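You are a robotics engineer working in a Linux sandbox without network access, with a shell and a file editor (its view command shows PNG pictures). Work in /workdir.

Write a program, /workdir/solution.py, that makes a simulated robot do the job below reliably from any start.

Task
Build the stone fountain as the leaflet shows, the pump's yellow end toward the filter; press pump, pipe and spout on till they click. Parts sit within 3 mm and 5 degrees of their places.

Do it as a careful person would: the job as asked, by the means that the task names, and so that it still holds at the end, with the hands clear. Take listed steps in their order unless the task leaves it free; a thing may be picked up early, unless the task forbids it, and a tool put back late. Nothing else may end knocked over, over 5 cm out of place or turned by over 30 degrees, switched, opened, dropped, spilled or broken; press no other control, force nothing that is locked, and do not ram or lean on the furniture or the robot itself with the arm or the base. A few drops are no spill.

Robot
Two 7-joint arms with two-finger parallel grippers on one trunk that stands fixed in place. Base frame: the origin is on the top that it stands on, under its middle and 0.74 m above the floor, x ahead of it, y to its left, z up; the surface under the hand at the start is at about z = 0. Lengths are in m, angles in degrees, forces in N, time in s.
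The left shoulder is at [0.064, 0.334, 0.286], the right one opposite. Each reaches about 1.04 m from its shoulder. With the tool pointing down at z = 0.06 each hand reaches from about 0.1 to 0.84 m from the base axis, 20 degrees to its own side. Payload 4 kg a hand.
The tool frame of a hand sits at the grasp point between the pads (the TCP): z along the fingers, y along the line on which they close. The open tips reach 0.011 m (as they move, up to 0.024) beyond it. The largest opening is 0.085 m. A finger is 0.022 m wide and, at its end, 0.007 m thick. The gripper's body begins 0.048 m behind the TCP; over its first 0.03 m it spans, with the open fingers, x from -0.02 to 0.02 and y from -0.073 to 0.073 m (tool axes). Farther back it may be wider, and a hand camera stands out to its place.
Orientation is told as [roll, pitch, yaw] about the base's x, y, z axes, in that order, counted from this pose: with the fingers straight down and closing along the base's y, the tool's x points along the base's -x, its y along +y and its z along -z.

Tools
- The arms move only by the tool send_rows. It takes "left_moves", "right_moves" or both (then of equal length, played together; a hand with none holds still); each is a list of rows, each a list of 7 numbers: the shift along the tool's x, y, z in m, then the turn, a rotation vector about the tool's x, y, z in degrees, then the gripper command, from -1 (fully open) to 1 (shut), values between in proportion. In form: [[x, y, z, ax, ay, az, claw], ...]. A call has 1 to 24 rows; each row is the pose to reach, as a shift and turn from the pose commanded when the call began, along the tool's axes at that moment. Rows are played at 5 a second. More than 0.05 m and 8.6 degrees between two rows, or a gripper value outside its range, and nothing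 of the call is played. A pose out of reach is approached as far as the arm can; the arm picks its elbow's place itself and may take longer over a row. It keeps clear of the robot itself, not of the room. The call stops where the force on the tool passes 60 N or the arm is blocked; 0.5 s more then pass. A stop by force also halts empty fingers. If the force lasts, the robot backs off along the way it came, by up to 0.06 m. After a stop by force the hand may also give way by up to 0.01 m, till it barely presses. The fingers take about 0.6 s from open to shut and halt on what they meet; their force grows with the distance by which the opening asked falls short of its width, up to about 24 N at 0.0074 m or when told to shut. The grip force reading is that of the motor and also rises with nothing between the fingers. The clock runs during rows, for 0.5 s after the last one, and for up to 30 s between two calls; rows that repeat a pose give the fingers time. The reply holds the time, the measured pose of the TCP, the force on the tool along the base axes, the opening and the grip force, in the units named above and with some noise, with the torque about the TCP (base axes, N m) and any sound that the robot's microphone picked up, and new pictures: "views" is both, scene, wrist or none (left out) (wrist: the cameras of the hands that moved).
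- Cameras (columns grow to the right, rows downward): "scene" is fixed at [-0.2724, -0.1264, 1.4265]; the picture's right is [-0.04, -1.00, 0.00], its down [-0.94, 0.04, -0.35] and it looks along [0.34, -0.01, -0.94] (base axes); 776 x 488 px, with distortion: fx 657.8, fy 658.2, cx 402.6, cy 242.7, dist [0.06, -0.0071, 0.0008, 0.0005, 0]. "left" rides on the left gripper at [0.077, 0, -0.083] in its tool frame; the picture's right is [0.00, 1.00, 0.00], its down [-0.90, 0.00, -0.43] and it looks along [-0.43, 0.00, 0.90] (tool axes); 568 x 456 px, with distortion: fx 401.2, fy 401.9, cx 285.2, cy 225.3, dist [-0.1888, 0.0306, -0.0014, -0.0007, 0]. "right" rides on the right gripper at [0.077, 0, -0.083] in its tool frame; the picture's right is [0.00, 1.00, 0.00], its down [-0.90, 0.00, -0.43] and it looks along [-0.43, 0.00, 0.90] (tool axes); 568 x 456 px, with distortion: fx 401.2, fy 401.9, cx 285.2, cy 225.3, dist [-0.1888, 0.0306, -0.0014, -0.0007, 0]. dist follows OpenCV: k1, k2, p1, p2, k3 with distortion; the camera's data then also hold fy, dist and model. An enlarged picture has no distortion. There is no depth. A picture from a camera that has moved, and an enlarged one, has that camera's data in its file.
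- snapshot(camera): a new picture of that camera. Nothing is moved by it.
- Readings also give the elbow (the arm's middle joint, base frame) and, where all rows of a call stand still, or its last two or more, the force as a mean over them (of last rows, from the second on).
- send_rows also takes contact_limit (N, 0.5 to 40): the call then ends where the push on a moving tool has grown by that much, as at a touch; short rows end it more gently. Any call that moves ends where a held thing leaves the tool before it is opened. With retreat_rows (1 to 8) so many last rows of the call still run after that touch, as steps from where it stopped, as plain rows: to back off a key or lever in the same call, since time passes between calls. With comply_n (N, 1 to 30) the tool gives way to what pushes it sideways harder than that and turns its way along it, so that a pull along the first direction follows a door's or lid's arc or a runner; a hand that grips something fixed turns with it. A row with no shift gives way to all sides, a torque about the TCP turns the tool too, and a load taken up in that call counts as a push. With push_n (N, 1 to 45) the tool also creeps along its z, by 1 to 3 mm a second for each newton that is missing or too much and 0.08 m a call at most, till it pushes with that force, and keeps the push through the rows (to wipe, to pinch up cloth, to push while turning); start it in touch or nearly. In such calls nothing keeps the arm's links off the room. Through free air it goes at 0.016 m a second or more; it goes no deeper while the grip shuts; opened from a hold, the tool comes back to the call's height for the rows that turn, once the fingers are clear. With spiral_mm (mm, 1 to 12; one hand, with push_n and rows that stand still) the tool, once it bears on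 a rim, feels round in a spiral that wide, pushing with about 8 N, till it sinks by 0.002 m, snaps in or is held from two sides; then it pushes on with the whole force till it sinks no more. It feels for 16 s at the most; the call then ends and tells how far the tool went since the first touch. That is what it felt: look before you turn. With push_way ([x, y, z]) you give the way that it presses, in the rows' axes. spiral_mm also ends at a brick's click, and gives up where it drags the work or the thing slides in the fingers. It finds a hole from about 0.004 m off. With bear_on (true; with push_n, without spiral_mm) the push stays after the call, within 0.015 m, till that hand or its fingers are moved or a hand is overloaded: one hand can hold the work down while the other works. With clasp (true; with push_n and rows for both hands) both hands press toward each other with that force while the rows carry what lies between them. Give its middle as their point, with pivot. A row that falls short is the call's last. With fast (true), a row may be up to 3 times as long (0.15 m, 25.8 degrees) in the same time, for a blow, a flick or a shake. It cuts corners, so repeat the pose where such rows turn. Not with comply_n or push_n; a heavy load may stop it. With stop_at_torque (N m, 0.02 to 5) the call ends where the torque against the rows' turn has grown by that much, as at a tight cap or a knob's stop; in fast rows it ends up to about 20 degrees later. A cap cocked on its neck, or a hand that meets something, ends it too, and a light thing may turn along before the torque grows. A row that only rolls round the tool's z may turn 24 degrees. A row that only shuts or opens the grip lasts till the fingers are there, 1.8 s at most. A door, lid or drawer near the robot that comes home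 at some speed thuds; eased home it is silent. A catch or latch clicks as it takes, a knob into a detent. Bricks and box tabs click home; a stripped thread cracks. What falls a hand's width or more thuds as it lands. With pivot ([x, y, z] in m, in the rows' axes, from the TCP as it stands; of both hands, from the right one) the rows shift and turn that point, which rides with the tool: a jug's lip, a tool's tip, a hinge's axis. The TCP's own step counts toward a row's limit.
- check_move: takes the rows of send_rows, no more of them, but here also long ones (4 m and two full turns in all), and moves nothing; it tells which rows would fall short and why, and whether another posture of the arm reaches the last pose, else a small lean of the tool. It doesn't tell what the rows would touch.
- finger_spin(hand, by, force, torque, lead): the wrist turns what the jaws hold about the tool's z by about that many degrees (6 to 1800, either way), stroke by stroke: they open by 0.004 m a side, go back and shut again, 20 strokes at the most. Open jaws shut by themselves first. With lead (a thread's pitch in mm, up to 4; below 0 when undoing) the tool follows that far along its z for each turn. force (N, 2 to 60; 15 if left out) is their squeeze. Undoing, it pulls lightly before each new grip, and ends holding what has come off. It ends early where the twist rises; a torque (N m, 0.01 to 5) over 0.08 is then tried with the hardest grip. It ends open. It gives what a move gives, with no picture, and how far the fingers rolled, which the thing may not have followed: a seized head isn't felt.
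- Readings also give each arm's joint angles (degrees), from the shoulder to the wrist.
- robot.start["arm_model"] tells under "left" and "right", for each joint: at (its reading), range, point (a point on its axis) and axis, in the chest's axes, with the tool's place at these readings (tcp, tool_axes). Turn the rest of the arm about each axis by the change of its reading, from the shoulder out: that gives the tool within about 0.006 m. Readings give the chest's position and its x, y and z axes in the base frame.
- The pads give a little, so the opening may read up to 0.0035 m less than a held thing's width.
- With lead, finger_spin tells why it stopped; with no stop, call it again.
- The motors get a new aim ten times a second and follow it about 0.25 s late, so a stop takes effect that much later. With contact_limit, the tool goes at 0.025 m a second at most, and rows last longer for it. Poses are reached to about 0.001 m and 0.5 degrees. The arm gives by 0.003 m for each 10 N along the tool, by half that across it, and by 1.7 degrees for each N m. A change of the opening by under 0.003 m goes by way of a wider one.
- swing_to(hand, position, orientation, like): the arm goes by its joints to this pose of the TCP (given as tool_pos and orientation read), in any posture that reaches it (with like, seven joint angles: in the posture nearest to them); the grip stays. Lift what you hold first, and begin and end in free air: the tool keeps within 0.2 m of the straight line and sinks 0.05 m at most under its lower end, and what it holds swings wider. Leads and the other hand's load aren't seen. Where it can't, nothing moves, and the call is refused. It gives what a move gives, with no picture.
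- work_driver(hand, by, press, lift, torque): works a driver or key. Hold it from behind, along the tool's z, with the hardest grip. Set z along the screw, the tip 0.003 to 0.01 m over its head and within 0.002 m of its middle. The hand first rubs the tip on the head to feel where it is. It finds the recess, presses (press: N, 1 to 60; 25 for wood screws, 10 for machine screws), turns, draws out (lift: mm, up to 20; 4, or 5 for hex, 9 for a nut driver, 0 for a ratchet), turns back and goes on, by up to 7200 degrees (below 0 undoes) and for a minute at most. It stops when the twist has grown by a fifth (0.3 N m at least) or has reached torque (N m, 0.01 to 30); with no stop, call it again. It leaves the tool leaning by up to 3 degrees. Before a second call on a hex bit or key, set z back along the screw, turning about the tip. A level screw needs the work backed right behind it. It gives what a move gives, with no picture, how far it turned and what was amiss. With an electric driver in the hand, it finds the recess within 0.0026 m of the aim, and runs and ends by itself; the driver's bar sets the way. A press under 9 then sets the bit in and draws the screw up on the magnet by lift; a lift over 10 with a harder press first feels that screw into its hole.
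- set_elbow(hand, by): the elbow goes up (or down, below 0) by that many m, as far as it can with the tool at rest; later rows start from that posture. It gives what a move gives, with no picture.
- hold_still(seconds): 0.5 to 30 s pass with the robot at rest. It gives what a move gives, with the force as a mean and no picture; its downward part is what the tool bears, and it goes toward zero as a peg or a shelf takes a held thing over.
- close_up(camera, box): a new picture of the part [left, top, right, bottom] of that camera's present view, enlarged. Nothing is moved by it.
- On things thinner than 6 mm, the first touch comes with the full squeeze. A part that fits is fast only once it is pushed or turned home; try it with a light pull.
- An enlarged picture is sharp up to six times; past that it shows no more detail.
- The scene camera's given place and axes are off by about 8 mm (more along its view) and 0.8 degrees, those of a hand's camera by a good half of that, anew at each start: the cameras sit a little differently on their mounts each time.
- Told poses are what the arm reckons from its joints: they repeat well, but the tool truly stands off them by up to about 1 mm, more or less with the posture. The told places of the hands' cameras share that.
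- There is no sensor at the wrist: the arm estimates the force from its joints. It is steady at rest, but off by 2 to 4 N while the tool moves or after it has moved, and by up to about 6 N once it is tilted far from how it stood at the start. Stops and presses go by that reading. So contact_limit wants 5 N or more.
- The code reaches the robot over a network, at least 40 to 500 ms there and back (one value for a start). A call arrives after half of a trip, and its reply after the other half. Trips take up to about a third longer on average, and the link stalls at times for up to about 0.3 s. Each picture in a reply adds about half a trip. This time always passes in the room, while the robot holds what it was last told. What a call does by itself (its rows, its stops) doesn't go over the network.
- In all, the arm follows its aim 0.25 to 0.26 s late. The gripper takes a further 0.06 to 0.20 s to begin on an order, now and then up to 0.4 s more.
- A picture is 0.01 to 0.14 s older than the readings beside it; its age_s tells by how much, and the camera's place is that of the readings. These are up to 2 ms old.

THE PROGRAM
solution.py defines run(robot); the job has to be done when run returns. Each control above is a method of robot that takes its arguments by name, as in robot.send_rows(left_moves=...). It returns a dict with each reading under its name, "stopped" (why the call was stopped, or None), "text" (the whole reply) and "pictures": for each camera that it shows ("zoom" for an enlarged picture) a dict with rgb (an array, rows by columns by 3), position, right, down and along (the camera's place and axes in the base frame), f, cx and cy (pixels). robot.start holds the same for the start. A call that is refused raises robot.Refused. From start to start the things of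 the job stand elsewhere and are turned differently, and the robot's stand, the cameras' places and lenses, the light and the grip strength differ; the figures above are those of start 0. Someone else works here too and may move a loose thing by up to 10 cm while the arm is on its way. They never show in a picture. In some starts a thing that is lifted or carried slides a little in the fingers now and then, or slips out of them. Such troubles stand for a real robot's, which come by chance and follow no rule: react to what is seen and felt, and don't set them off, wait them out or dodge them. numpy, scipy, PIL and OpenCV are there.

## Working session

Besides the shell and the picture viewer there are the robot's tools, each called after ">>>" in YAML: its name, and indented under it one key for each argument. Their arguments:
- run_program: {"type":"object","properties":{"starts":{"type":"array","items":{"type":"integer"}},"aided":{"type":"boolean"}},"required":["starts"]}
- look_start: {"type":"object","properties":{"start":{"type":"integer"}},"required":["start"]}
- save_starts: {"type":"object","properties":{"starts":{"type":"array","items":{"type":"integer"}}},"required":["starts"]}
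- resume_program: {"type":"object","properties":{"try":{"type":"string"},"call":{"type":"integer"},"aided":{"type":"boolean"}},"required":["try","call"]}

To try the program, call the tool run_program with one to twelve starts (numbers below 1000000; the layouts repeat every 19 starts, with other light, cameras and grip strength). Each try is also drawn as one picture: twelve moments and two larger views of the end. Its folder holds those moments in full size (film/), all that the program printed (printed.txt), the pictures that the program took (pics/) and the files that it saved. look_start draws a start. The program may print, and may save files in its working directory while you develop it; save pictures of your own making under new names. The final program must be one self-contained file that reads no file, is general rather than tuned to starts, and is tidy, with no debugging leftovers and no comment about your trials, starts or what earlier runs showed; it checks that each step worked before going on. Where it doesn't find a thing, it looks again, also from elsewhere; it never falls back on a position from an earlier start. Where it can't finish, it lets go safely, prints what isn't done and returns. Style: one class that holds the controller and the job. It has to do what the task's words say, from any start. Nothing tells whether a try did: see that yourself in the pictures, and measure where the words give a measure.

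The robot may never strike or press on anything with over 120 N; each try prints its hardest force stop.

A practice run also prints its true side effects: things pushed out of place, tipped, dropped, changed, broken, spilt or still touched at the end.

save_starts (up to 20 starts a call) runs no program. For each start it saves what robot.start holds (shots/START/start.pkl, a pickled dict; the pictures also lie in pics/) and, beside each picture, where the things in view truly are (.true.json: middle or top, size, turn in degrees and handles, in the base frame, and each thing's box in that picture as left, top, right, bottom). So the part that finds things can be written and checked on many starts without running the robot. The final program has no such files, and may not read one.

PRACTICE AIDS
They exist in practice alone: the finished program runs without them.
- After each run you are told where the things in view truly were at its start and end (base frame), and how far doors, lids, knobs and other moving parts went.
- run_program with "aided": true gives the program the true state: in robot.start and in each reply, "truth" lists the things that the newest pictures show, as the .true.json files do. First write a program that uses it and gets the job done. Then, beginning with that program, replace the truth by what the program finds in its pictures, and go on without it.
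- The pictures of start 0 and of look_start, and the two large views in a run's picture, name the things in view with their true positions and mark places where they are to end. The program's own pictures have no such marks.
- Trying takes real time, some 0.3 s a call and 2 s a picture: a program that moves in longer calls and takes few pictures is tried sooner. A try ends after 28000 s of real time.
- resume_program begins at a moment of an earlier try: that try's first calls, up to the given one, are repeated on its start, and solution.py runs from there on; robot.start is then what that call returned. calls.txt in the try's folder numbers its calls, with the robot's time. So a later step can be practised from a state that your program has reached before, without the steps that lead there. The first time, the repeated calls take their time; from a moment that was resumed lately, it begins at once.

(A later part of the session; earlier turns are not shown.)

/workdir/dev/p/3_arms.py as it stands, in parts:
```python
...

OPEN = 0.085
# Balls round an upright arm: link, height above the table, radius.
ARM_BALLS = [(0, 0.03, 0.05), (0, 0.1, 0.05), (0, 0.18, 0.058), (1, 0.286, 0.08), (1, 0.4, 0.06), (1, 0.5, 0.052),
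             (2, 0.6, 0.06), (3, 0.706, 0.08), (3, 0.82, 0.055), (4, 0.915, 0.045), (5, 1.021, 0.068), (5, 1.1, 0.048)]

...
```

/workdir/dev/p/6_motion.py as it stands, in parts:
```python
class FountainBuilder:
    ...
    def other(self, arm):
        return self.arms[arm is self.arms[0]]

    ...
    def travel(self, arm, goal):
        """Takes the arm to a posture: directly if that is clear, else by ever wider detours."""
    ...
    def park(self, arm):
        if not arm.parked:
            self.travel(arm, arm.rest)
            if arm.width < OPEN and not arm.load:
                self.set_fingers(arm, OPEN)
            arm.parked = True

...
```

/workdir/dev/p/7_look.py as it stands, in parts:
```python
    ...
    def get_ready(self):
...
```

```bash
        best = samples[np.argsort(0.004 * (samples ** 2).sum(1) - score)[:25]]
        width /= 2
        if width < 1.5:
            return best[0]


def fit(shape, guess, views, about, spread):
    """Lays a shape on the edges in the views; returns its pose and the share of its outline that was found.

    spread is how far the guess may be off, in mm and degrees, along and about the axes of the frame `about`.
    """
    scale = np.multiply(spread, np.repeat([0.001, np.pi / 180], 3))
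    change, local = np.zeros(6), inv(about) @ guess
    for doubt in (1, 0.35, 0, 0, 0):
        centre = about @ nudge(change * scale)
        edges = [(view, *outline(shape, centre @ local, view)) for view in views]
        edges = [edge for edge in edges if len(edge[1]) > 10]
        if not edges:
            return guess, 0.0
        rates = np.vstack([sensitivities(*edge, pose(centre[:3, 3], about[:3, :3])) for edge in edges]) * scale
        width = doubt * np.sqrt((rates ** 2).sum(1).mean())
        strength = np.vstack([edge_strength(view, project(view, points), normals, int(np.clip(3.5 * width, 8, 120)))
                              for view, points, normals in edges])
        if doubt:
            change = coarse_fit(rates, strength, change, 1.5 * width)
            continue
        step = np.zeros(6)
        for _ in range(4):
            offset, clear = peaks(strength, rates @ step, 1.5)
            weight = clear * np.exp(-0.5 * ((offset - rates @ step) / 1.5) ** 2)
            pull = rates.T * weight * 80 * len(edges) / len(rates)
            step = np.linalg.solve(pull @ rates + np.eye(6), pull @ offset - change)
        change = change + step
    return about @ nudge(change * scale) @ local, weight.mean()


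E
cat > dev/p/5_find.py <<'E'
E
cat > dev/p/6_motion.py <<'E'
class FountainBuilder:
    """Controls the two arms and does the job. A step that fails raises RuntimeError and is taken again."""

    def __init__(self, robot):
        self.robot, self.readings = robot, robot.start
        self.random = np.random.default_rng(0)
        self.arms = [self.new_arm('left', 1), self.new_arm('right', -1)]
        self.places = {'mast': pose(), 'unseen': pose(), 'wall': pose(0.6 * X), 'side': pose(-0.55 * Y)}
        self.built = ['basin']
        self.table_tint = {}
        self.clicked = False

    def new_arm(self, name, side):
        arm = upright_arm(self.readings['arm_model'][name], self.readings['chest position'])
        arm.name, arm.side, arm.width, arm.load, arm.grip, arm.parked = name, side, OPEN, None, None, False
        arm.aim = self.tool(arm)
        arm.lens = self.readings['pictures'][name]
        arm.mount, arm.correction = inv(arm.aim) @ camera_pose(arm.lens), pose()
        return arm

    # Readings and room to move

    def tool(self, arm):
        axes = Rotation.from_euler('xyz', self.readings[f'{arm.name}_orientation'], degrees=True).as_matrix()
        return pose(self.readings[f'{arm.name}_tool_pos'], axes @ TOOL_DOWN)

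    def joints(self, arm):
        return np.array(self.readings[f'{arm.name}_joint angles'])

    def opening(self, arm):
        return self.readings[f'{arm.name}_opening']

    def other(self, arm):
        return self.arms[arm is self.arms[0]]

    def balls(self, arm, joints, width, laden=False):
        """Centres for each posture, and radii, of the balls round an arm, its hand and, if laden, its load."""
        frames, hand = link_frames(arm, joints), hand_balls(width)
        if laden and arm.load:
            load = THINGS[arm.load]
            points = apply(arm.grip, np.vstack([load.inside[:40], load.hull[::len(load.hull) // 30]]))
            hand = np.vstack([hand, np.column_stack([points, np.zeros(len(points))])])
        centres = [apply(frames[:, link], [[*arm.points[0, :2], height]]) for link, height, _ in ARM_BALLS]
        centres.append(apply(frames[:, 6] @ arm.tool, hand[:, :3]))
        return np.concatenate(centres, 1), np.append([radius for *_, radius in ARM_BALLS], hand[:, 3])

    def gaps(self, arm, joints, width, skip=None, laden=False, others=None):
        """For each posture, how far each moving ball is from the room, the other arm and the arm's own root."""
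        centres, radii = self.balls(arm, joints, width, laden)
        other = self.other(arm)
        far_centres, far_radii = self.balls(other, self.joints(other) if others is None else others, OPEN)
        big = far_radii > 0.015
        gap = (norm(centres[:, :, None] - far_centres[:, big], axis=3) - far_radii[big]).min(2) - 0.015
        gap[:, 10:] = np.minimum(gap[:, 10:], (norm(centres[:, 10:, None] - centres[:, None, :6], axis=3) - radii[:6]).min(2) - 0.01)
        gap = np.minimum(gap, centres[..., 2]) - radii
        for name, frame in self.places.items():
            if name != skip:
                margin = 0 if THINGS[name].colours else 0.012
                gap = np.minimum(gap, clearance(THINGS[name].shape, apply(inv(frame), centres), radii + margin))
        gap[:, :10] -= 0.015
        return gap[:, 4:]

    def stances(self, arm, targets, rise, width, skip=None):
        """For each tool pose, the cost of coming straight down onto it and the best posture to begin in."""
        costs, tops = np.full(len(targets), np.inf), np.zeros((len(targets), 7))
        index, top = postures(arm, up(rise) @ targets)
        joints, cost = top, (top[:, 2] / 90) ** 2 + np.abs(top - self.joints(arm)).max(1) / 200
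        for height in np.linspace(rise, 0, 3 if rise else 1):
            if len(index):
                joints, there = follow(arm, joints, up(height) @ targets[index], 3)
                room = joint_room(arm, joints)
                gaps = self.gaps(arm, joints, width, skip, others=self.other(arm).rest)
                cost = cost + (np.maximum(25 - room, 0) / 20) ** 2 + (np.maximum(15 - np.abs(joints[:, 5]), 0) / 25) ** 2
                cost = cost + (np.maximum(1 - gaps / 0.02, 0) ** 2).sum(1)
                good = there & (room > 6) & (gaps.min(1) > 0.001)
                index, top, joints, cost = index[good], top[good], joints[good], cost[good]
        for k in np.argsort(-cost):
            costs[index[k]], tops[index[k]] = cost[k], top[k]
        return costs, tops

    # Moves

    def note(self, reply):
        self.readings = reply
        self.clicked |= 'snap' in str(reply.get('heard', ''))
        return reply['stopped']

    def move(self, arm, target, step=0.02, rest=0, **options):
        """Moves the tool along a straight line; returns why it was stopped, if it was."""
        change = inv(arm.aim) @ target
        row = np.append(change[:3, 3], Rotation.from_matrix(change[:3, :3]).as_rotvec(degrees=True))
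        count = int(np.clip(np.ceil(max(norm(row[:3]) / step, norm(row[3:]) / 6)), 1, 24 - rest))
        rows = [[*(row * min(k / count, 1)).tolist(), 1 - 2 * arm.width / OPEN] for k in range(1, count + rest + 1)]
        stopped = self.note(self.robot.send_rows(**{f'{arm.name}_moves': rows}, **options))
        arm.aim, arm.parked = self.tool(arm) if stopped or 'push_n' in options else target, False
        return stopped

    def set_fingers(self, arm, width):
        arm.width = float(min(width, OPEN))
        self.move(arm, arm.aim, rest=1)

    def swing(self, arm, start, goal):
        """Goes straight from one posture to another, in several swings where the tool's path is too curved for one."""
        path = tool_poses(arm, np.linspace(start, goal, 20))
        places = path[:, :3, 3]
        if (norm(places - np.linspace(places[0], places[-1], 20), axis=1).max() > 0.15
                or places[:, 2].min() < places[[0, -1], 2].min() - 0.03):
            self.swing(arm, start, (start + goal) / 2)
            self.swing(arm, (start + goal) / 2, goal)
            return
        angles = Rotation.from_matrix(path[-1, :3, :3] @ TOOL_DOWN).as_euler('xyz', degrees=True)
        stopped = self.note(self.robot.swing_to(hand=arm.name, position=places[-1].tolist(), orientation=angles.tolist(),
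                                                like=goal.tolist()))
        arm.aim, arm.parked = self.tool(arm) if stopped else path[-1], False
        self.check_load(arm)
        if stopped:
            raise RuntimeError(f'the {arm.name} arm was stopped on its way')

    def is_clear(self, arm, way):
        """Whether a chain of postures keeps its distance; near its ends it may be as close as they are."""
        joints = np.vstack([np.linspace(a, b, int(np.abs(a - b).max() / 2.5) + 3) for a, b in zip(way, way[1:])])
        gaps = self.gaps(arm, joints, arm.width, laden=True).min(1)
        run = np.append(0, norm(np.diff(tool_poses(arm, joints)[:, :3, 3], axis=0), axis=1).cumsum())
        needed = np.minimum(gaps[0] + 0.1 * run, gaps[-1] + 0.1 * (run[-1] - run)) - 0.003
        return (gaps > np.minimum(needed, 0.02)).all()

    def travel(self, arm, goal):
        """Takes the arm to a posture: directly if that is clear, else by ever wider detours."""
        for attempt in range(240):
            start = self.joints(arm)
            way = [start, goal]
            if attempt:
                shares = [[0.5], [0], [1], [0, 1], [0.3, 0.7], [0, 0.5, 1]][attempt % 6]
                between = start + np.outer(shares, goal - start)
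                targets = tool_poses(arm, between)
                ends = tool_poses(arm, way)[:, :3, 3]
                targets[:, :3, 3] += self.random.random() * (ends[0] + np.outer(shares, ends[1] - ends[0]) - targets[:, :3, 3])
                targets[:, :2, 3] += self.random.normal(0, attempt / 1200, 2)
                targets[:, 2, 3] = ends[:, 2].max() + self.random.uniform(0, min(0.03 + attempt / 300, 0.3))
                between = follow(arm, between, targets, 8)[0]
                way = [start, *np.clip(between, arm.limits[:, 0] + 6, arm.limits[:, 1] - 6), goal]
            if self.is_clear(arm, way):
                try:
                    for a, b in zip(way, way[1:]):
                        self.swing(arm, a, b)
                    return
                except self.robot.Refused:
                    continue
        raise RuntimeError(f'the {arm.name} arm has no clear way')

    def park(self, arm):
        if not arm.parked:
            self.travel(arm, arm.rest)
            if arm.width < OPEN and not arm.load:
                self.set_fingers(arm, OPEN)
            arm.parked = True

    def check_load(self, arm):
        """Raises if the fingers have closed further than the part that they should hold allows."""
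        if arm.load and self.opening(arm) < 0.5 * PARTS[arm.load].width:
            name, arm.load = arm.load, None
            raise RuntimeError(f'the {name} is not between the fingers')

E
cat > dev/p/7_look.py <<'E'
    # Looking

    def look(self, arm=None, around=None):
        """An undistorted view from a hand's camera, or from the scene camera; enlarged on points if they are given."""
        lens = arm.lens if arm else self.robot.start['pictures']['scene']
        size = np.array(lens['rgb'].shape[1::-1])
        low, high = np.zeros(2), size
        if around is not None:
            local = apply(inv(self.tool(arm) @ arm.mount @ arm.correction if arm else camera_pose(lens)), around)
            flat = np.clip(local[:, :2] / np.maximum(local[:, 2:], 0.01), -1, 1)
            pixels = flat * (1 + 0.9 * lens['dist'][0] * (flat ** 2).sum(1, keepdims=True)) * lens['f'] + [lens['cx'], lens['cy']]
            pixels = np.clip(pixels, 0, size)
            half = size / 2 * np.clip((np.ptp(pixels, axis=0) / size).max(), 0.3, 1)
            middle = np.clip((pixels.min(0) + pixels.max(0)) / 2, half, size - half)
            low, high = middle - half, middle + half
        camera = arm.name if arm else 'scene'
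        picture = self.robot.close_up(camera=camera, box=[round(value) for value in (*low, *high)])['pictures']['zoom']
        view = SimpleNamespace(pose=camera_pose(picture) @ (arm.correction if arm else pose()), f=picture['f'],
                               centre=np.array([picture['cx'], picture['cy']]) - 0.5,
                               rgb=cv2.GaussianBlur(picture['rgb'].astype(np.float32), (0, 0), 0.7))
        view.hiding = [(THINGS[name].shape, frame) for name, frame in self.places.items() if name not in ('wall', 'side', 'unseen')]
        view.hiding += [(THINGS[each.load].shape, self.tool(each) @ each.grip) for each in self.arms if each.load]
        centres, radii = zip(*(self.balls(each, self.joints(each), OPEN) for each in self.arms))
        centres, radii = np.hstack(centres)[0], np.hstack(radii)
        far = norm(centres - view.pose[:3, 3], axis=1) > 0.16
        view.balls = centres[far], 1.25 * radii[far]
        if arm:
            view.hiding.append((finger_shape(self.opening(arm)), self.tool(arm)))
        self.balance(view, camera)
        return view

    def balance(self, view, camera):
        """Gives the view its colours relative to the table's, which is the commonest colour where the table is in sight."""
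        logs = np.log(view.rgb + 8)
        tint = np.dstack([logs[..., 0] - logs[..., 1], logs[..., 2] - logs[..., 1], logs[..., 1]])
        pixels = np.array(list(product(range(4, tint.shape[1], 12), range(4, tint.shape[0], 12))))
        points = ground(view, pixels, 0)
        points = points[(np.abs(points[:, :2] - [0.28, -0.05]) < [0.3, 0.5]).all(1)]
        samples = at_points(view, tint, points[visible(view, points)])
        if camera not in self.table_tint:
            crowd = (norm(samples[:, None, :2] - samples[:, :2], axis=2) < 0.03).sum(1)
            self.table_tint[camera] = samples[crowd.argmax()]
        samples = samples[norm(samples[:, :2] - self.table_tint[camera][:2], axis=1) < 0.07]
        if len(samples) > 150:
            self.table_tint[camera] = np.median(samples, 0)
        view.tint = tint - self.table_tint[camera]

    def calibrate(self, arm):
        """Finds how the hand's camera sits on its mount from the open fingers' pads; returns the view and how well they fit."""
        view, tool = self.look(arm), self.tool(arm)
        corner = rings((5, 0), sides=24)[:, [0, 2, 1]]
        face = np.vstack([corner + [-5.93, 0, 5.9], corner + [5.93, 0, 5.9], [(-10.93, 0, -26.5), (10.93, 0, -26.5)]])
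        pads = [solid(np.vstack([face + side * 42.72 * Y, face + side * 44.23 * Y])) for side in (-1, 1)]
        seen, support = fit(pads, tool, [SimpleNamespace(**{**vars(view), 'hiding': []})], tool, [3.5] * 3 + [0.35] * 3)
        change = inv(view.pose) @ tool @ inv(seen) @ view.pose
        arm.correction, view.pose = arm.correction @ change, view.pose @ change
        return view, support

    def get_ready(self):
        for arm in self.arms:
            arm.rest = self.joints(arm)
        for arm in self.arms:
            rests = np.array([pose((0.22, 0.4 * arm.side, 0.36), hand_axes(115 * arm.side, 5))])
            arm.rest = self.stances(arm, rests, 0, OPEN)[1][0]
            self.park(arm)

E
cat > dev/p/8_job.py <<'E'
E
cat > mk.sh <<'E'
#!/bin/bash
cd /workdir; cat dev/p/[1-9]*.py > dev/fountain.py
if [ "$1" = final ]; then cp dev/fountain.py solution.py; else cat dev/fountain.py dev/debug.py $1 > solution.py; fi
python3 -m py_compile solution.py && wc -l dev/fountain.py
E
chmod +x mk.sh
cat > dev/debug.py <<'E'


# ---- development wrapper: records every call
import pickle, time, traceback
np.set_printoptions(precision=2, suppress=True, linewidth=200)
NAMES = {'fountain basin': 'basin', 'filter block': 'filter', 'basin cover': 'cover', 'large black stone': 'black stone', 'red stone': 'red stone', 'green stone': 'green stone',
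         'small white stone': 'white stone', 'cordless pump': 'pump', 'copper pipe': 'pipe', 'copper spout': 'spout', 'leaflet': 'leaflet', 'peg stand': 'stand'}
class Tap:
    def __init__(s, robot):
        s.r = robot; s.start = robot.start; s.Refused = robot.Refused; s.n = 0; s.truth = {}; s.f = open('calls.pkl', 'wb'); s.keep('start', {}, robot.start); s.t = 0
    def keep(s, name, kw, r):
        if isinstance(r, dict):
            for t in r.get('truth') or []: s.truth[NAMES.get(t['name'], t['name'])] = dict(t, n=s.n)
            r = dict(r, pictures={k: dict(p, rgb=cv2.imencode('.png', p['rgb'])[1]) for k, p in (r.get('pictures') or {}).items()})
        pickle.dump((name, kw, r), s.f); s.f.flush()
    def __getattr__(s, name):
        def call(**kw):
            s.n += 1
            try: r = getattr(s.r, name)(**kw)
            except s.r.Refused as e:
                print(f'  [{s.n}] {name} REFUSED', e, kw); s.keep(name, kw, str(e)); raise
            s.keep(name, kw, r)
            if 'time' in r and 'left_tool_pos' in r:
                h = kw.get('hand') or ('left' if 'left_moves' in kw else 'right')
                opt = {k: v for k, v in kw.items() if k not in ('hand', 'position', 'orientation', 'like', 'left_moves', 'right_moves')}
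                ex = f"dq {np.abs(np.subtract(kw['like'], r[h + '_joint angles'])).max():.0f} q {np.round(r[h + '_joint angles']).astype(int)}" if name == 'swing_to' else ''
                more = {k: v for k, v in r.items() if not k.startswith(('left', 'right', 'chest', 'stopped')) and k not in ('text', 'time', 'pictures', 'truth')}
                print(f"  [{s.n}] t{r['time']:.0f} {name[:5]} {h[0]} {np.multiply(r[h + '_tool_pos'], 1000)} F{r[h + '_contact_force']} o{r[h + '_opening'] * 1000:.1f}/{r[h + '_finger_force']:.0f}", opt or '', ex, (r['stopped'] or '')[:110], more or '')
            return r
        return call
def short(F): return f"{F[:3, 3] * 1000} {Rotation.from_matrix(F[:3, :3]).as_euler('xyz', degrees=True)}"
E
cat > /tmp/x.py <<'E'
def run(robot):
    t = Tap(robot); b = FountainBuilder(t); b.get_ready()
    V = []
    for arm in b.arms:
        v, sup = b.calibrate(arm); V.append(v); print(arm.name, sup, short(arm.correction))
    V.append(b.look(None, np.array(list(product((0, 0.62), (-0.66, 0.48), (0,))))))
    pickle.dump((V, t.truth), open('survey.pkl', 'wb')); print(b.table_tint)
E
./mk.sh /tmp/x.py
cat > dev/fake.py <<'E'
"""Kinematic stand-in for the robot (no pictures) to test planning offline."""
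import sys,pickle,json; sys.path.insert(0,'/workdir/dev')
from fountain import *
NAMES = {'fountain basin': 'basin', 'filter block': 'filter', 'basin cover': 'cover', 'large black stone': 'black stone', 'red stone': 'red stone', 'green stone': 'green stone',
         'small white stone': 'white stone', 'cordless pump': 'pump', 'copper pipe': 'pipe', 'copper spout': 'spout', 'leaflet': 'leaflet', 'peg stand': 'stand'}
np.set_printoptions(precision=2, suppress=True, linewidth=200)
def short(F): return f"{F[:3, 3] * 1000} {Rotation.from_matrix(F[:3, :3]).as_euler('xyz', degrees=True)}"
def tpose(t): return pose([*t['centre'][:2],t['foot_top_z'][0]],turn(Z,t['yaw']))
def truth(s):
    T={}
    for k in (s%19,s%19+19,s%19+38):
        for t in json.load(open(f'/workdir/shots/{k}/pics/000_scene.true.json'))['things']:
            if t['name'] in NAMES and (t['name']!='leaflet' or t['centre'][1]<0.3): T[NAMES[t['name']]]=tpose(t)
    return T
def draw(view, items, gamma=0.7):
    im = (255 * (view.rgb / 255).clip(0,1) ** gamma).astype('u1').copy()
    for shape,frame in items:
        p, n = outline(shape, frame, view)
        for u in project(view, p): cv2.circle(im, tuple(np.round(u * 16).astype(int).tolist()), 14, (255, 0, 255), -1, cv2.LINE_AA, 4)
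    return im
def sheet(ims, f='/workdir/pics/a.png', cols=4, w=372, labels=None):
    ims = [cv2.resize(i, None, fx=w/i.shape[1], fy=w/i.shape[1], interpolation=cv2.INTER_AREA) for i in ims]
    for i,l in zip(ims,labels or []): cv2.putText(i,str(l),(3,14),0,0.45,(255,255,0),1)
    h = max(i.shape[0] for i in ims); w = max(i.shape[1] for i in ims); M = np.zeros((h * -(-len(ims) // cols), w * cols, 3), 'u1')
    for k, i in enumerate(ims): M[k // cols * h:k // cols * h + i.shape[0], k % cols * w:k % cols * w + i.shape[1]] = i
    cv2.imwrite(f, M[..., ::-1])
class Fake:
    class Refused(Exception): pass
    def __init__(s,n):
        s.start=pickle.load(open(f'/workdir/shots/{n}/start.pkl','rb')); s.st={k:v for k,v in s.start.items() if k!='pictures'}
        s.arms={h:upright_arm(s.start['arm_model'][h],s.start['chest position']) for h in('left','right')}; s.swings=0; s.room=99
    def set(s,h,q):
        T=tool_poses(s.arms[h],q)[0]; s.st=dict(s.st); s.st[h+'_joint angles']=list(q); s.st[h+'_tool_pos']=T[:3,3]; s.st[h+'_orientation']=Rotation.from_matrix(T[:3,:3]@TOOL_DOWN).as_euler('xyz',degrees=True); s.room=min(s.room,joint_room(s.arms[h],np.array(q))); return s.st
    def swing_to(s,hand,position,orientation,like):
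        s.swings+=1; s.st['time']+=1+np.abs(np.subtract(like,s.st[hand+'_joint angles'])).max()/20; return s.set(hand,like)
    def send_rows(s,left_moves=None,right_moves=None,**kw):
        h='left' if left_moves else 'right'; q=np.array([s.st[h+'_joint angles']]); T=tool_poses(s.arms[h],q)[0]
        for r in left_moves or right_moves: q=follow(s.arms[h],q,T@nudge(np.r_[r[:3],np.radians(r[3:6])]))[0]; s.st['time']+=.2
        s.st[h+'_opening']=(1-r[6])/2*OPEN or 0.05
        return s.set(h,q[0])
E
python3 - <<'E'
import sys; sys.path.insert(0,'dev')
from fake import *
import time
for s in list(range(9))+list(range(19,28))+list(range(38,47)):
    t=time.time(); r=Fake(s); b=FountainBuilder(r)
    try: b.get_ready()
    except RuntimeError as e: print(e)
    print(s,r.swings,round(r.st['time']),b.arms[0].rest,b.arms[1].rest,round(time.time()-t,1))
E
```

```text
706 dev/fountain.py
0 2 16 [ -14.89  -18.96    0.25  111.74    5.01   88.09 -100.07] [ -14.95  -18.94    0.23  111.73    5.01   88.07 -100.04] 0.0
1 2 26 [ -14.89  -18.94    0.24  111.73    5.01   88.06 -100.09] [ -14.95  -18.94    0.23  111.73    5.     88.07 -100.04] 0.0
2 7 33 [  63.92  -33.66   36.41  112.76 -157.84  -99.24   34.77] [ -14.89  -18.95    0.23  111.77    5.     88.04 -100.1 ] 0.1
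3 2 16 [ -14.95  -18.98    0.22  111.81    5.     88.03 -100.06] [ -14.95  -18.97    0.24  111.8     5.     88.03 -100.05] 0.0
4 5 35 [  63.94  -33.66   36.44  112.73 -157.84  -99.26   34.77] [ -14.93  -18.96    0.25  111.75    5.01   88.08 -100.04] 0.2
5 7 34 [  63.94  -33.68   36.42  112.72 -157.83  -99.29   34.77] [ -14.97  -18.97    0.24  111.75    5.01   88.08 -100.01] 0.1
6 2 26 [ -14.96  -18.97    0.23  111.77    5.     88.06 -100.03] [ -14.9   -18.96    0.23  111.75    5.01   88.08 -100.08] 0.0
7 7 35 [  63.94  -33.66   36.47  112.73 -157.82  -99.26   34.82] [ -14.89  -18.94    0.22  111.74    5.     88.07 -100.1 ] 0.1
8 2 26 [ -14.96  -18.96    0.23  111.77    5.01   88.06 -100.02] [ -14.89  -18.94    0.24  111.74    5.     88.06 -100.09] 0.0
19 2 16 [ -14.95  -18.95    0.24  111.76    5.     88.05 -100.03] [ -14.9   -18.95    0.24  111.74    5.01   88.07 -100.08] 0.0
20 7 25 [  63.95  -33.67   36.42  112.75 -157.85  -99.25   34.77] [  32.66  -24.05   26.75  112.48   14.76   91.99 -123.04] 0.1
21 3 28 [ -14.91  -18.91    0.23  111.76    5.     88.02 -100.08] [ -14.91  -18.93    0.24  111.78    5.     88.02 -100.08] 0.0
22 2 16 [ -14.89  -18.96    0.26  111.78    5.01   88.03 -100.07] [  32.67  -24.03   26.81  112.49   14.78   91.96 -123.  ] 0.0
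23 7 35 [  63.94  -33.66   36.41  112.8  -157.85  -99.19   34.75] [ -14.93  -18.97    0.24  111.78    5.     88.06 -100.05] 0.1
24 2 26 [ -14.99  -18.94    0.22  111.74    5.01   88.06 -100.01] [ -14.86  -18.98    0.23  111.76    5.01   88.09 -100.12] 0.0
25 5 30 [ -14.97  -18.98    0.23  111.79    5.01   88.04 -100.01] [ -14.9   -18.98    0.23  111.78    5.01   88.05 -100.08] 0.1
26 7 34 [  63.95  -33.65   36.51  112.7  -157.82  -99.25   34.85] [ -14.86  -18.95    0.22  111.75    5.01   88.08 -100.14] 0.1
27 2 26 [ -14.9   -18.95    0.26  111.79    5.01   88.03 -100.06] [ -14.96  -18.95    0.24  111.78    5.01   88.02 -100.03] 0.0
38 4 19 [-14.97 -18.96   0.25 111.79   5.01  88.02 -99.99] [ -14.91  -18.97    0.24  111.8     5.     88.04 -100.08] 0.2
39 2 17 [ -14.95  -18.93    0.23  111.78    5.01   88.01 -100.05] [ -14.89  -18.94    0.26  111.79    5.01   88.03 -100.08] 0.0
40 2 16 [  32.7   -24.04   26.8   112.49   14.78   91.97 -123.02] [ -14.92  -18.94    0.23  111.78    5.     88.03 -100.07] 0.0
41 2 16 [ -14.95  -18.97    0.23  111.77    5.     88.07 -100.03] [ -14.9   -18.97    0.25  111.77    5.01   88.06 -100.08] 0.0
42 7 35 [  63.93  -33.63   36.5   112.74 -157.81  -99.2    34.84] [ -14.87  -18.96    0.24  111.76    5.01   88.07 -100.12] 0.1
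43 7 35 [  63.93  -33.69   36.38  112.77 -157.86  -99.26   34.73] [ -14.97  -18.97    0.22  111.76    5.     88.06 -100.04] 0.1
44 7 35 [  63.96  -33.69   36.43  112.78 -157.83  -99.24   34.74] [ -14.97  -18.97    0.23  111.79    5.     88.05 -100.03] 0.1
45 2 26 [ -14.93  -18.94    0.24  111.8     5.     88.   -100.06] [ -14.93  -18.95    0.22  111.8     5.     88.01 -100.08] 0.0
46 3 28 [ -14.91  -18.98    0.24  111.8     5.01   88.04 -100.07] [ -14.97  -18.95    0.24  111.79    5.01   88.02 -100.02] 0.0
```

```bash
cd /workdir && python3 - <<'E'
import re
def sub(f,a,b):
    s=open(f).read(); assert a in s,a; open(f,'w').write(s.replace(a,b))
sub('dev/p/3_arms.py',"OPEN = 0.085\n","OPEN = 0.085\n# Joint angles of a parked arm: drawn back, its camera looking across the table.\nPARKED = np.array([-15.0, -19, 0, 112, 5, 88, -100])\n")
sub('dev/p/6_motion.py',"others=self.other(arm).rest","others=PARKED")
sub('dev/p/6_motion.py',"self.travel(arm, arm.rest)","self.travel(arm, PARKED)")
s=open('dev/p/7_look.py').read(); s=s[:s.index("    def get_ready")]+'''    def get_ready(self):
        for arm in self.arms:
            self.park(arm)

'''; open('dev/p/7_look.py','w').write(s)
E
cat > sub.py <<'E'
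def sub(f,a,b):
    import glob
    f=glob.glob(f'/workdir/dev/p/{f}*')[0] if isinstance(f,int) else f
    s=open(f).read(); assert s.count(a)==1,(s.count(a),a); open(f,'w').write(s.replace(a,b))
E
./mk.sh /tmp/x.py
```

```text
704 dev/fountain.py
```

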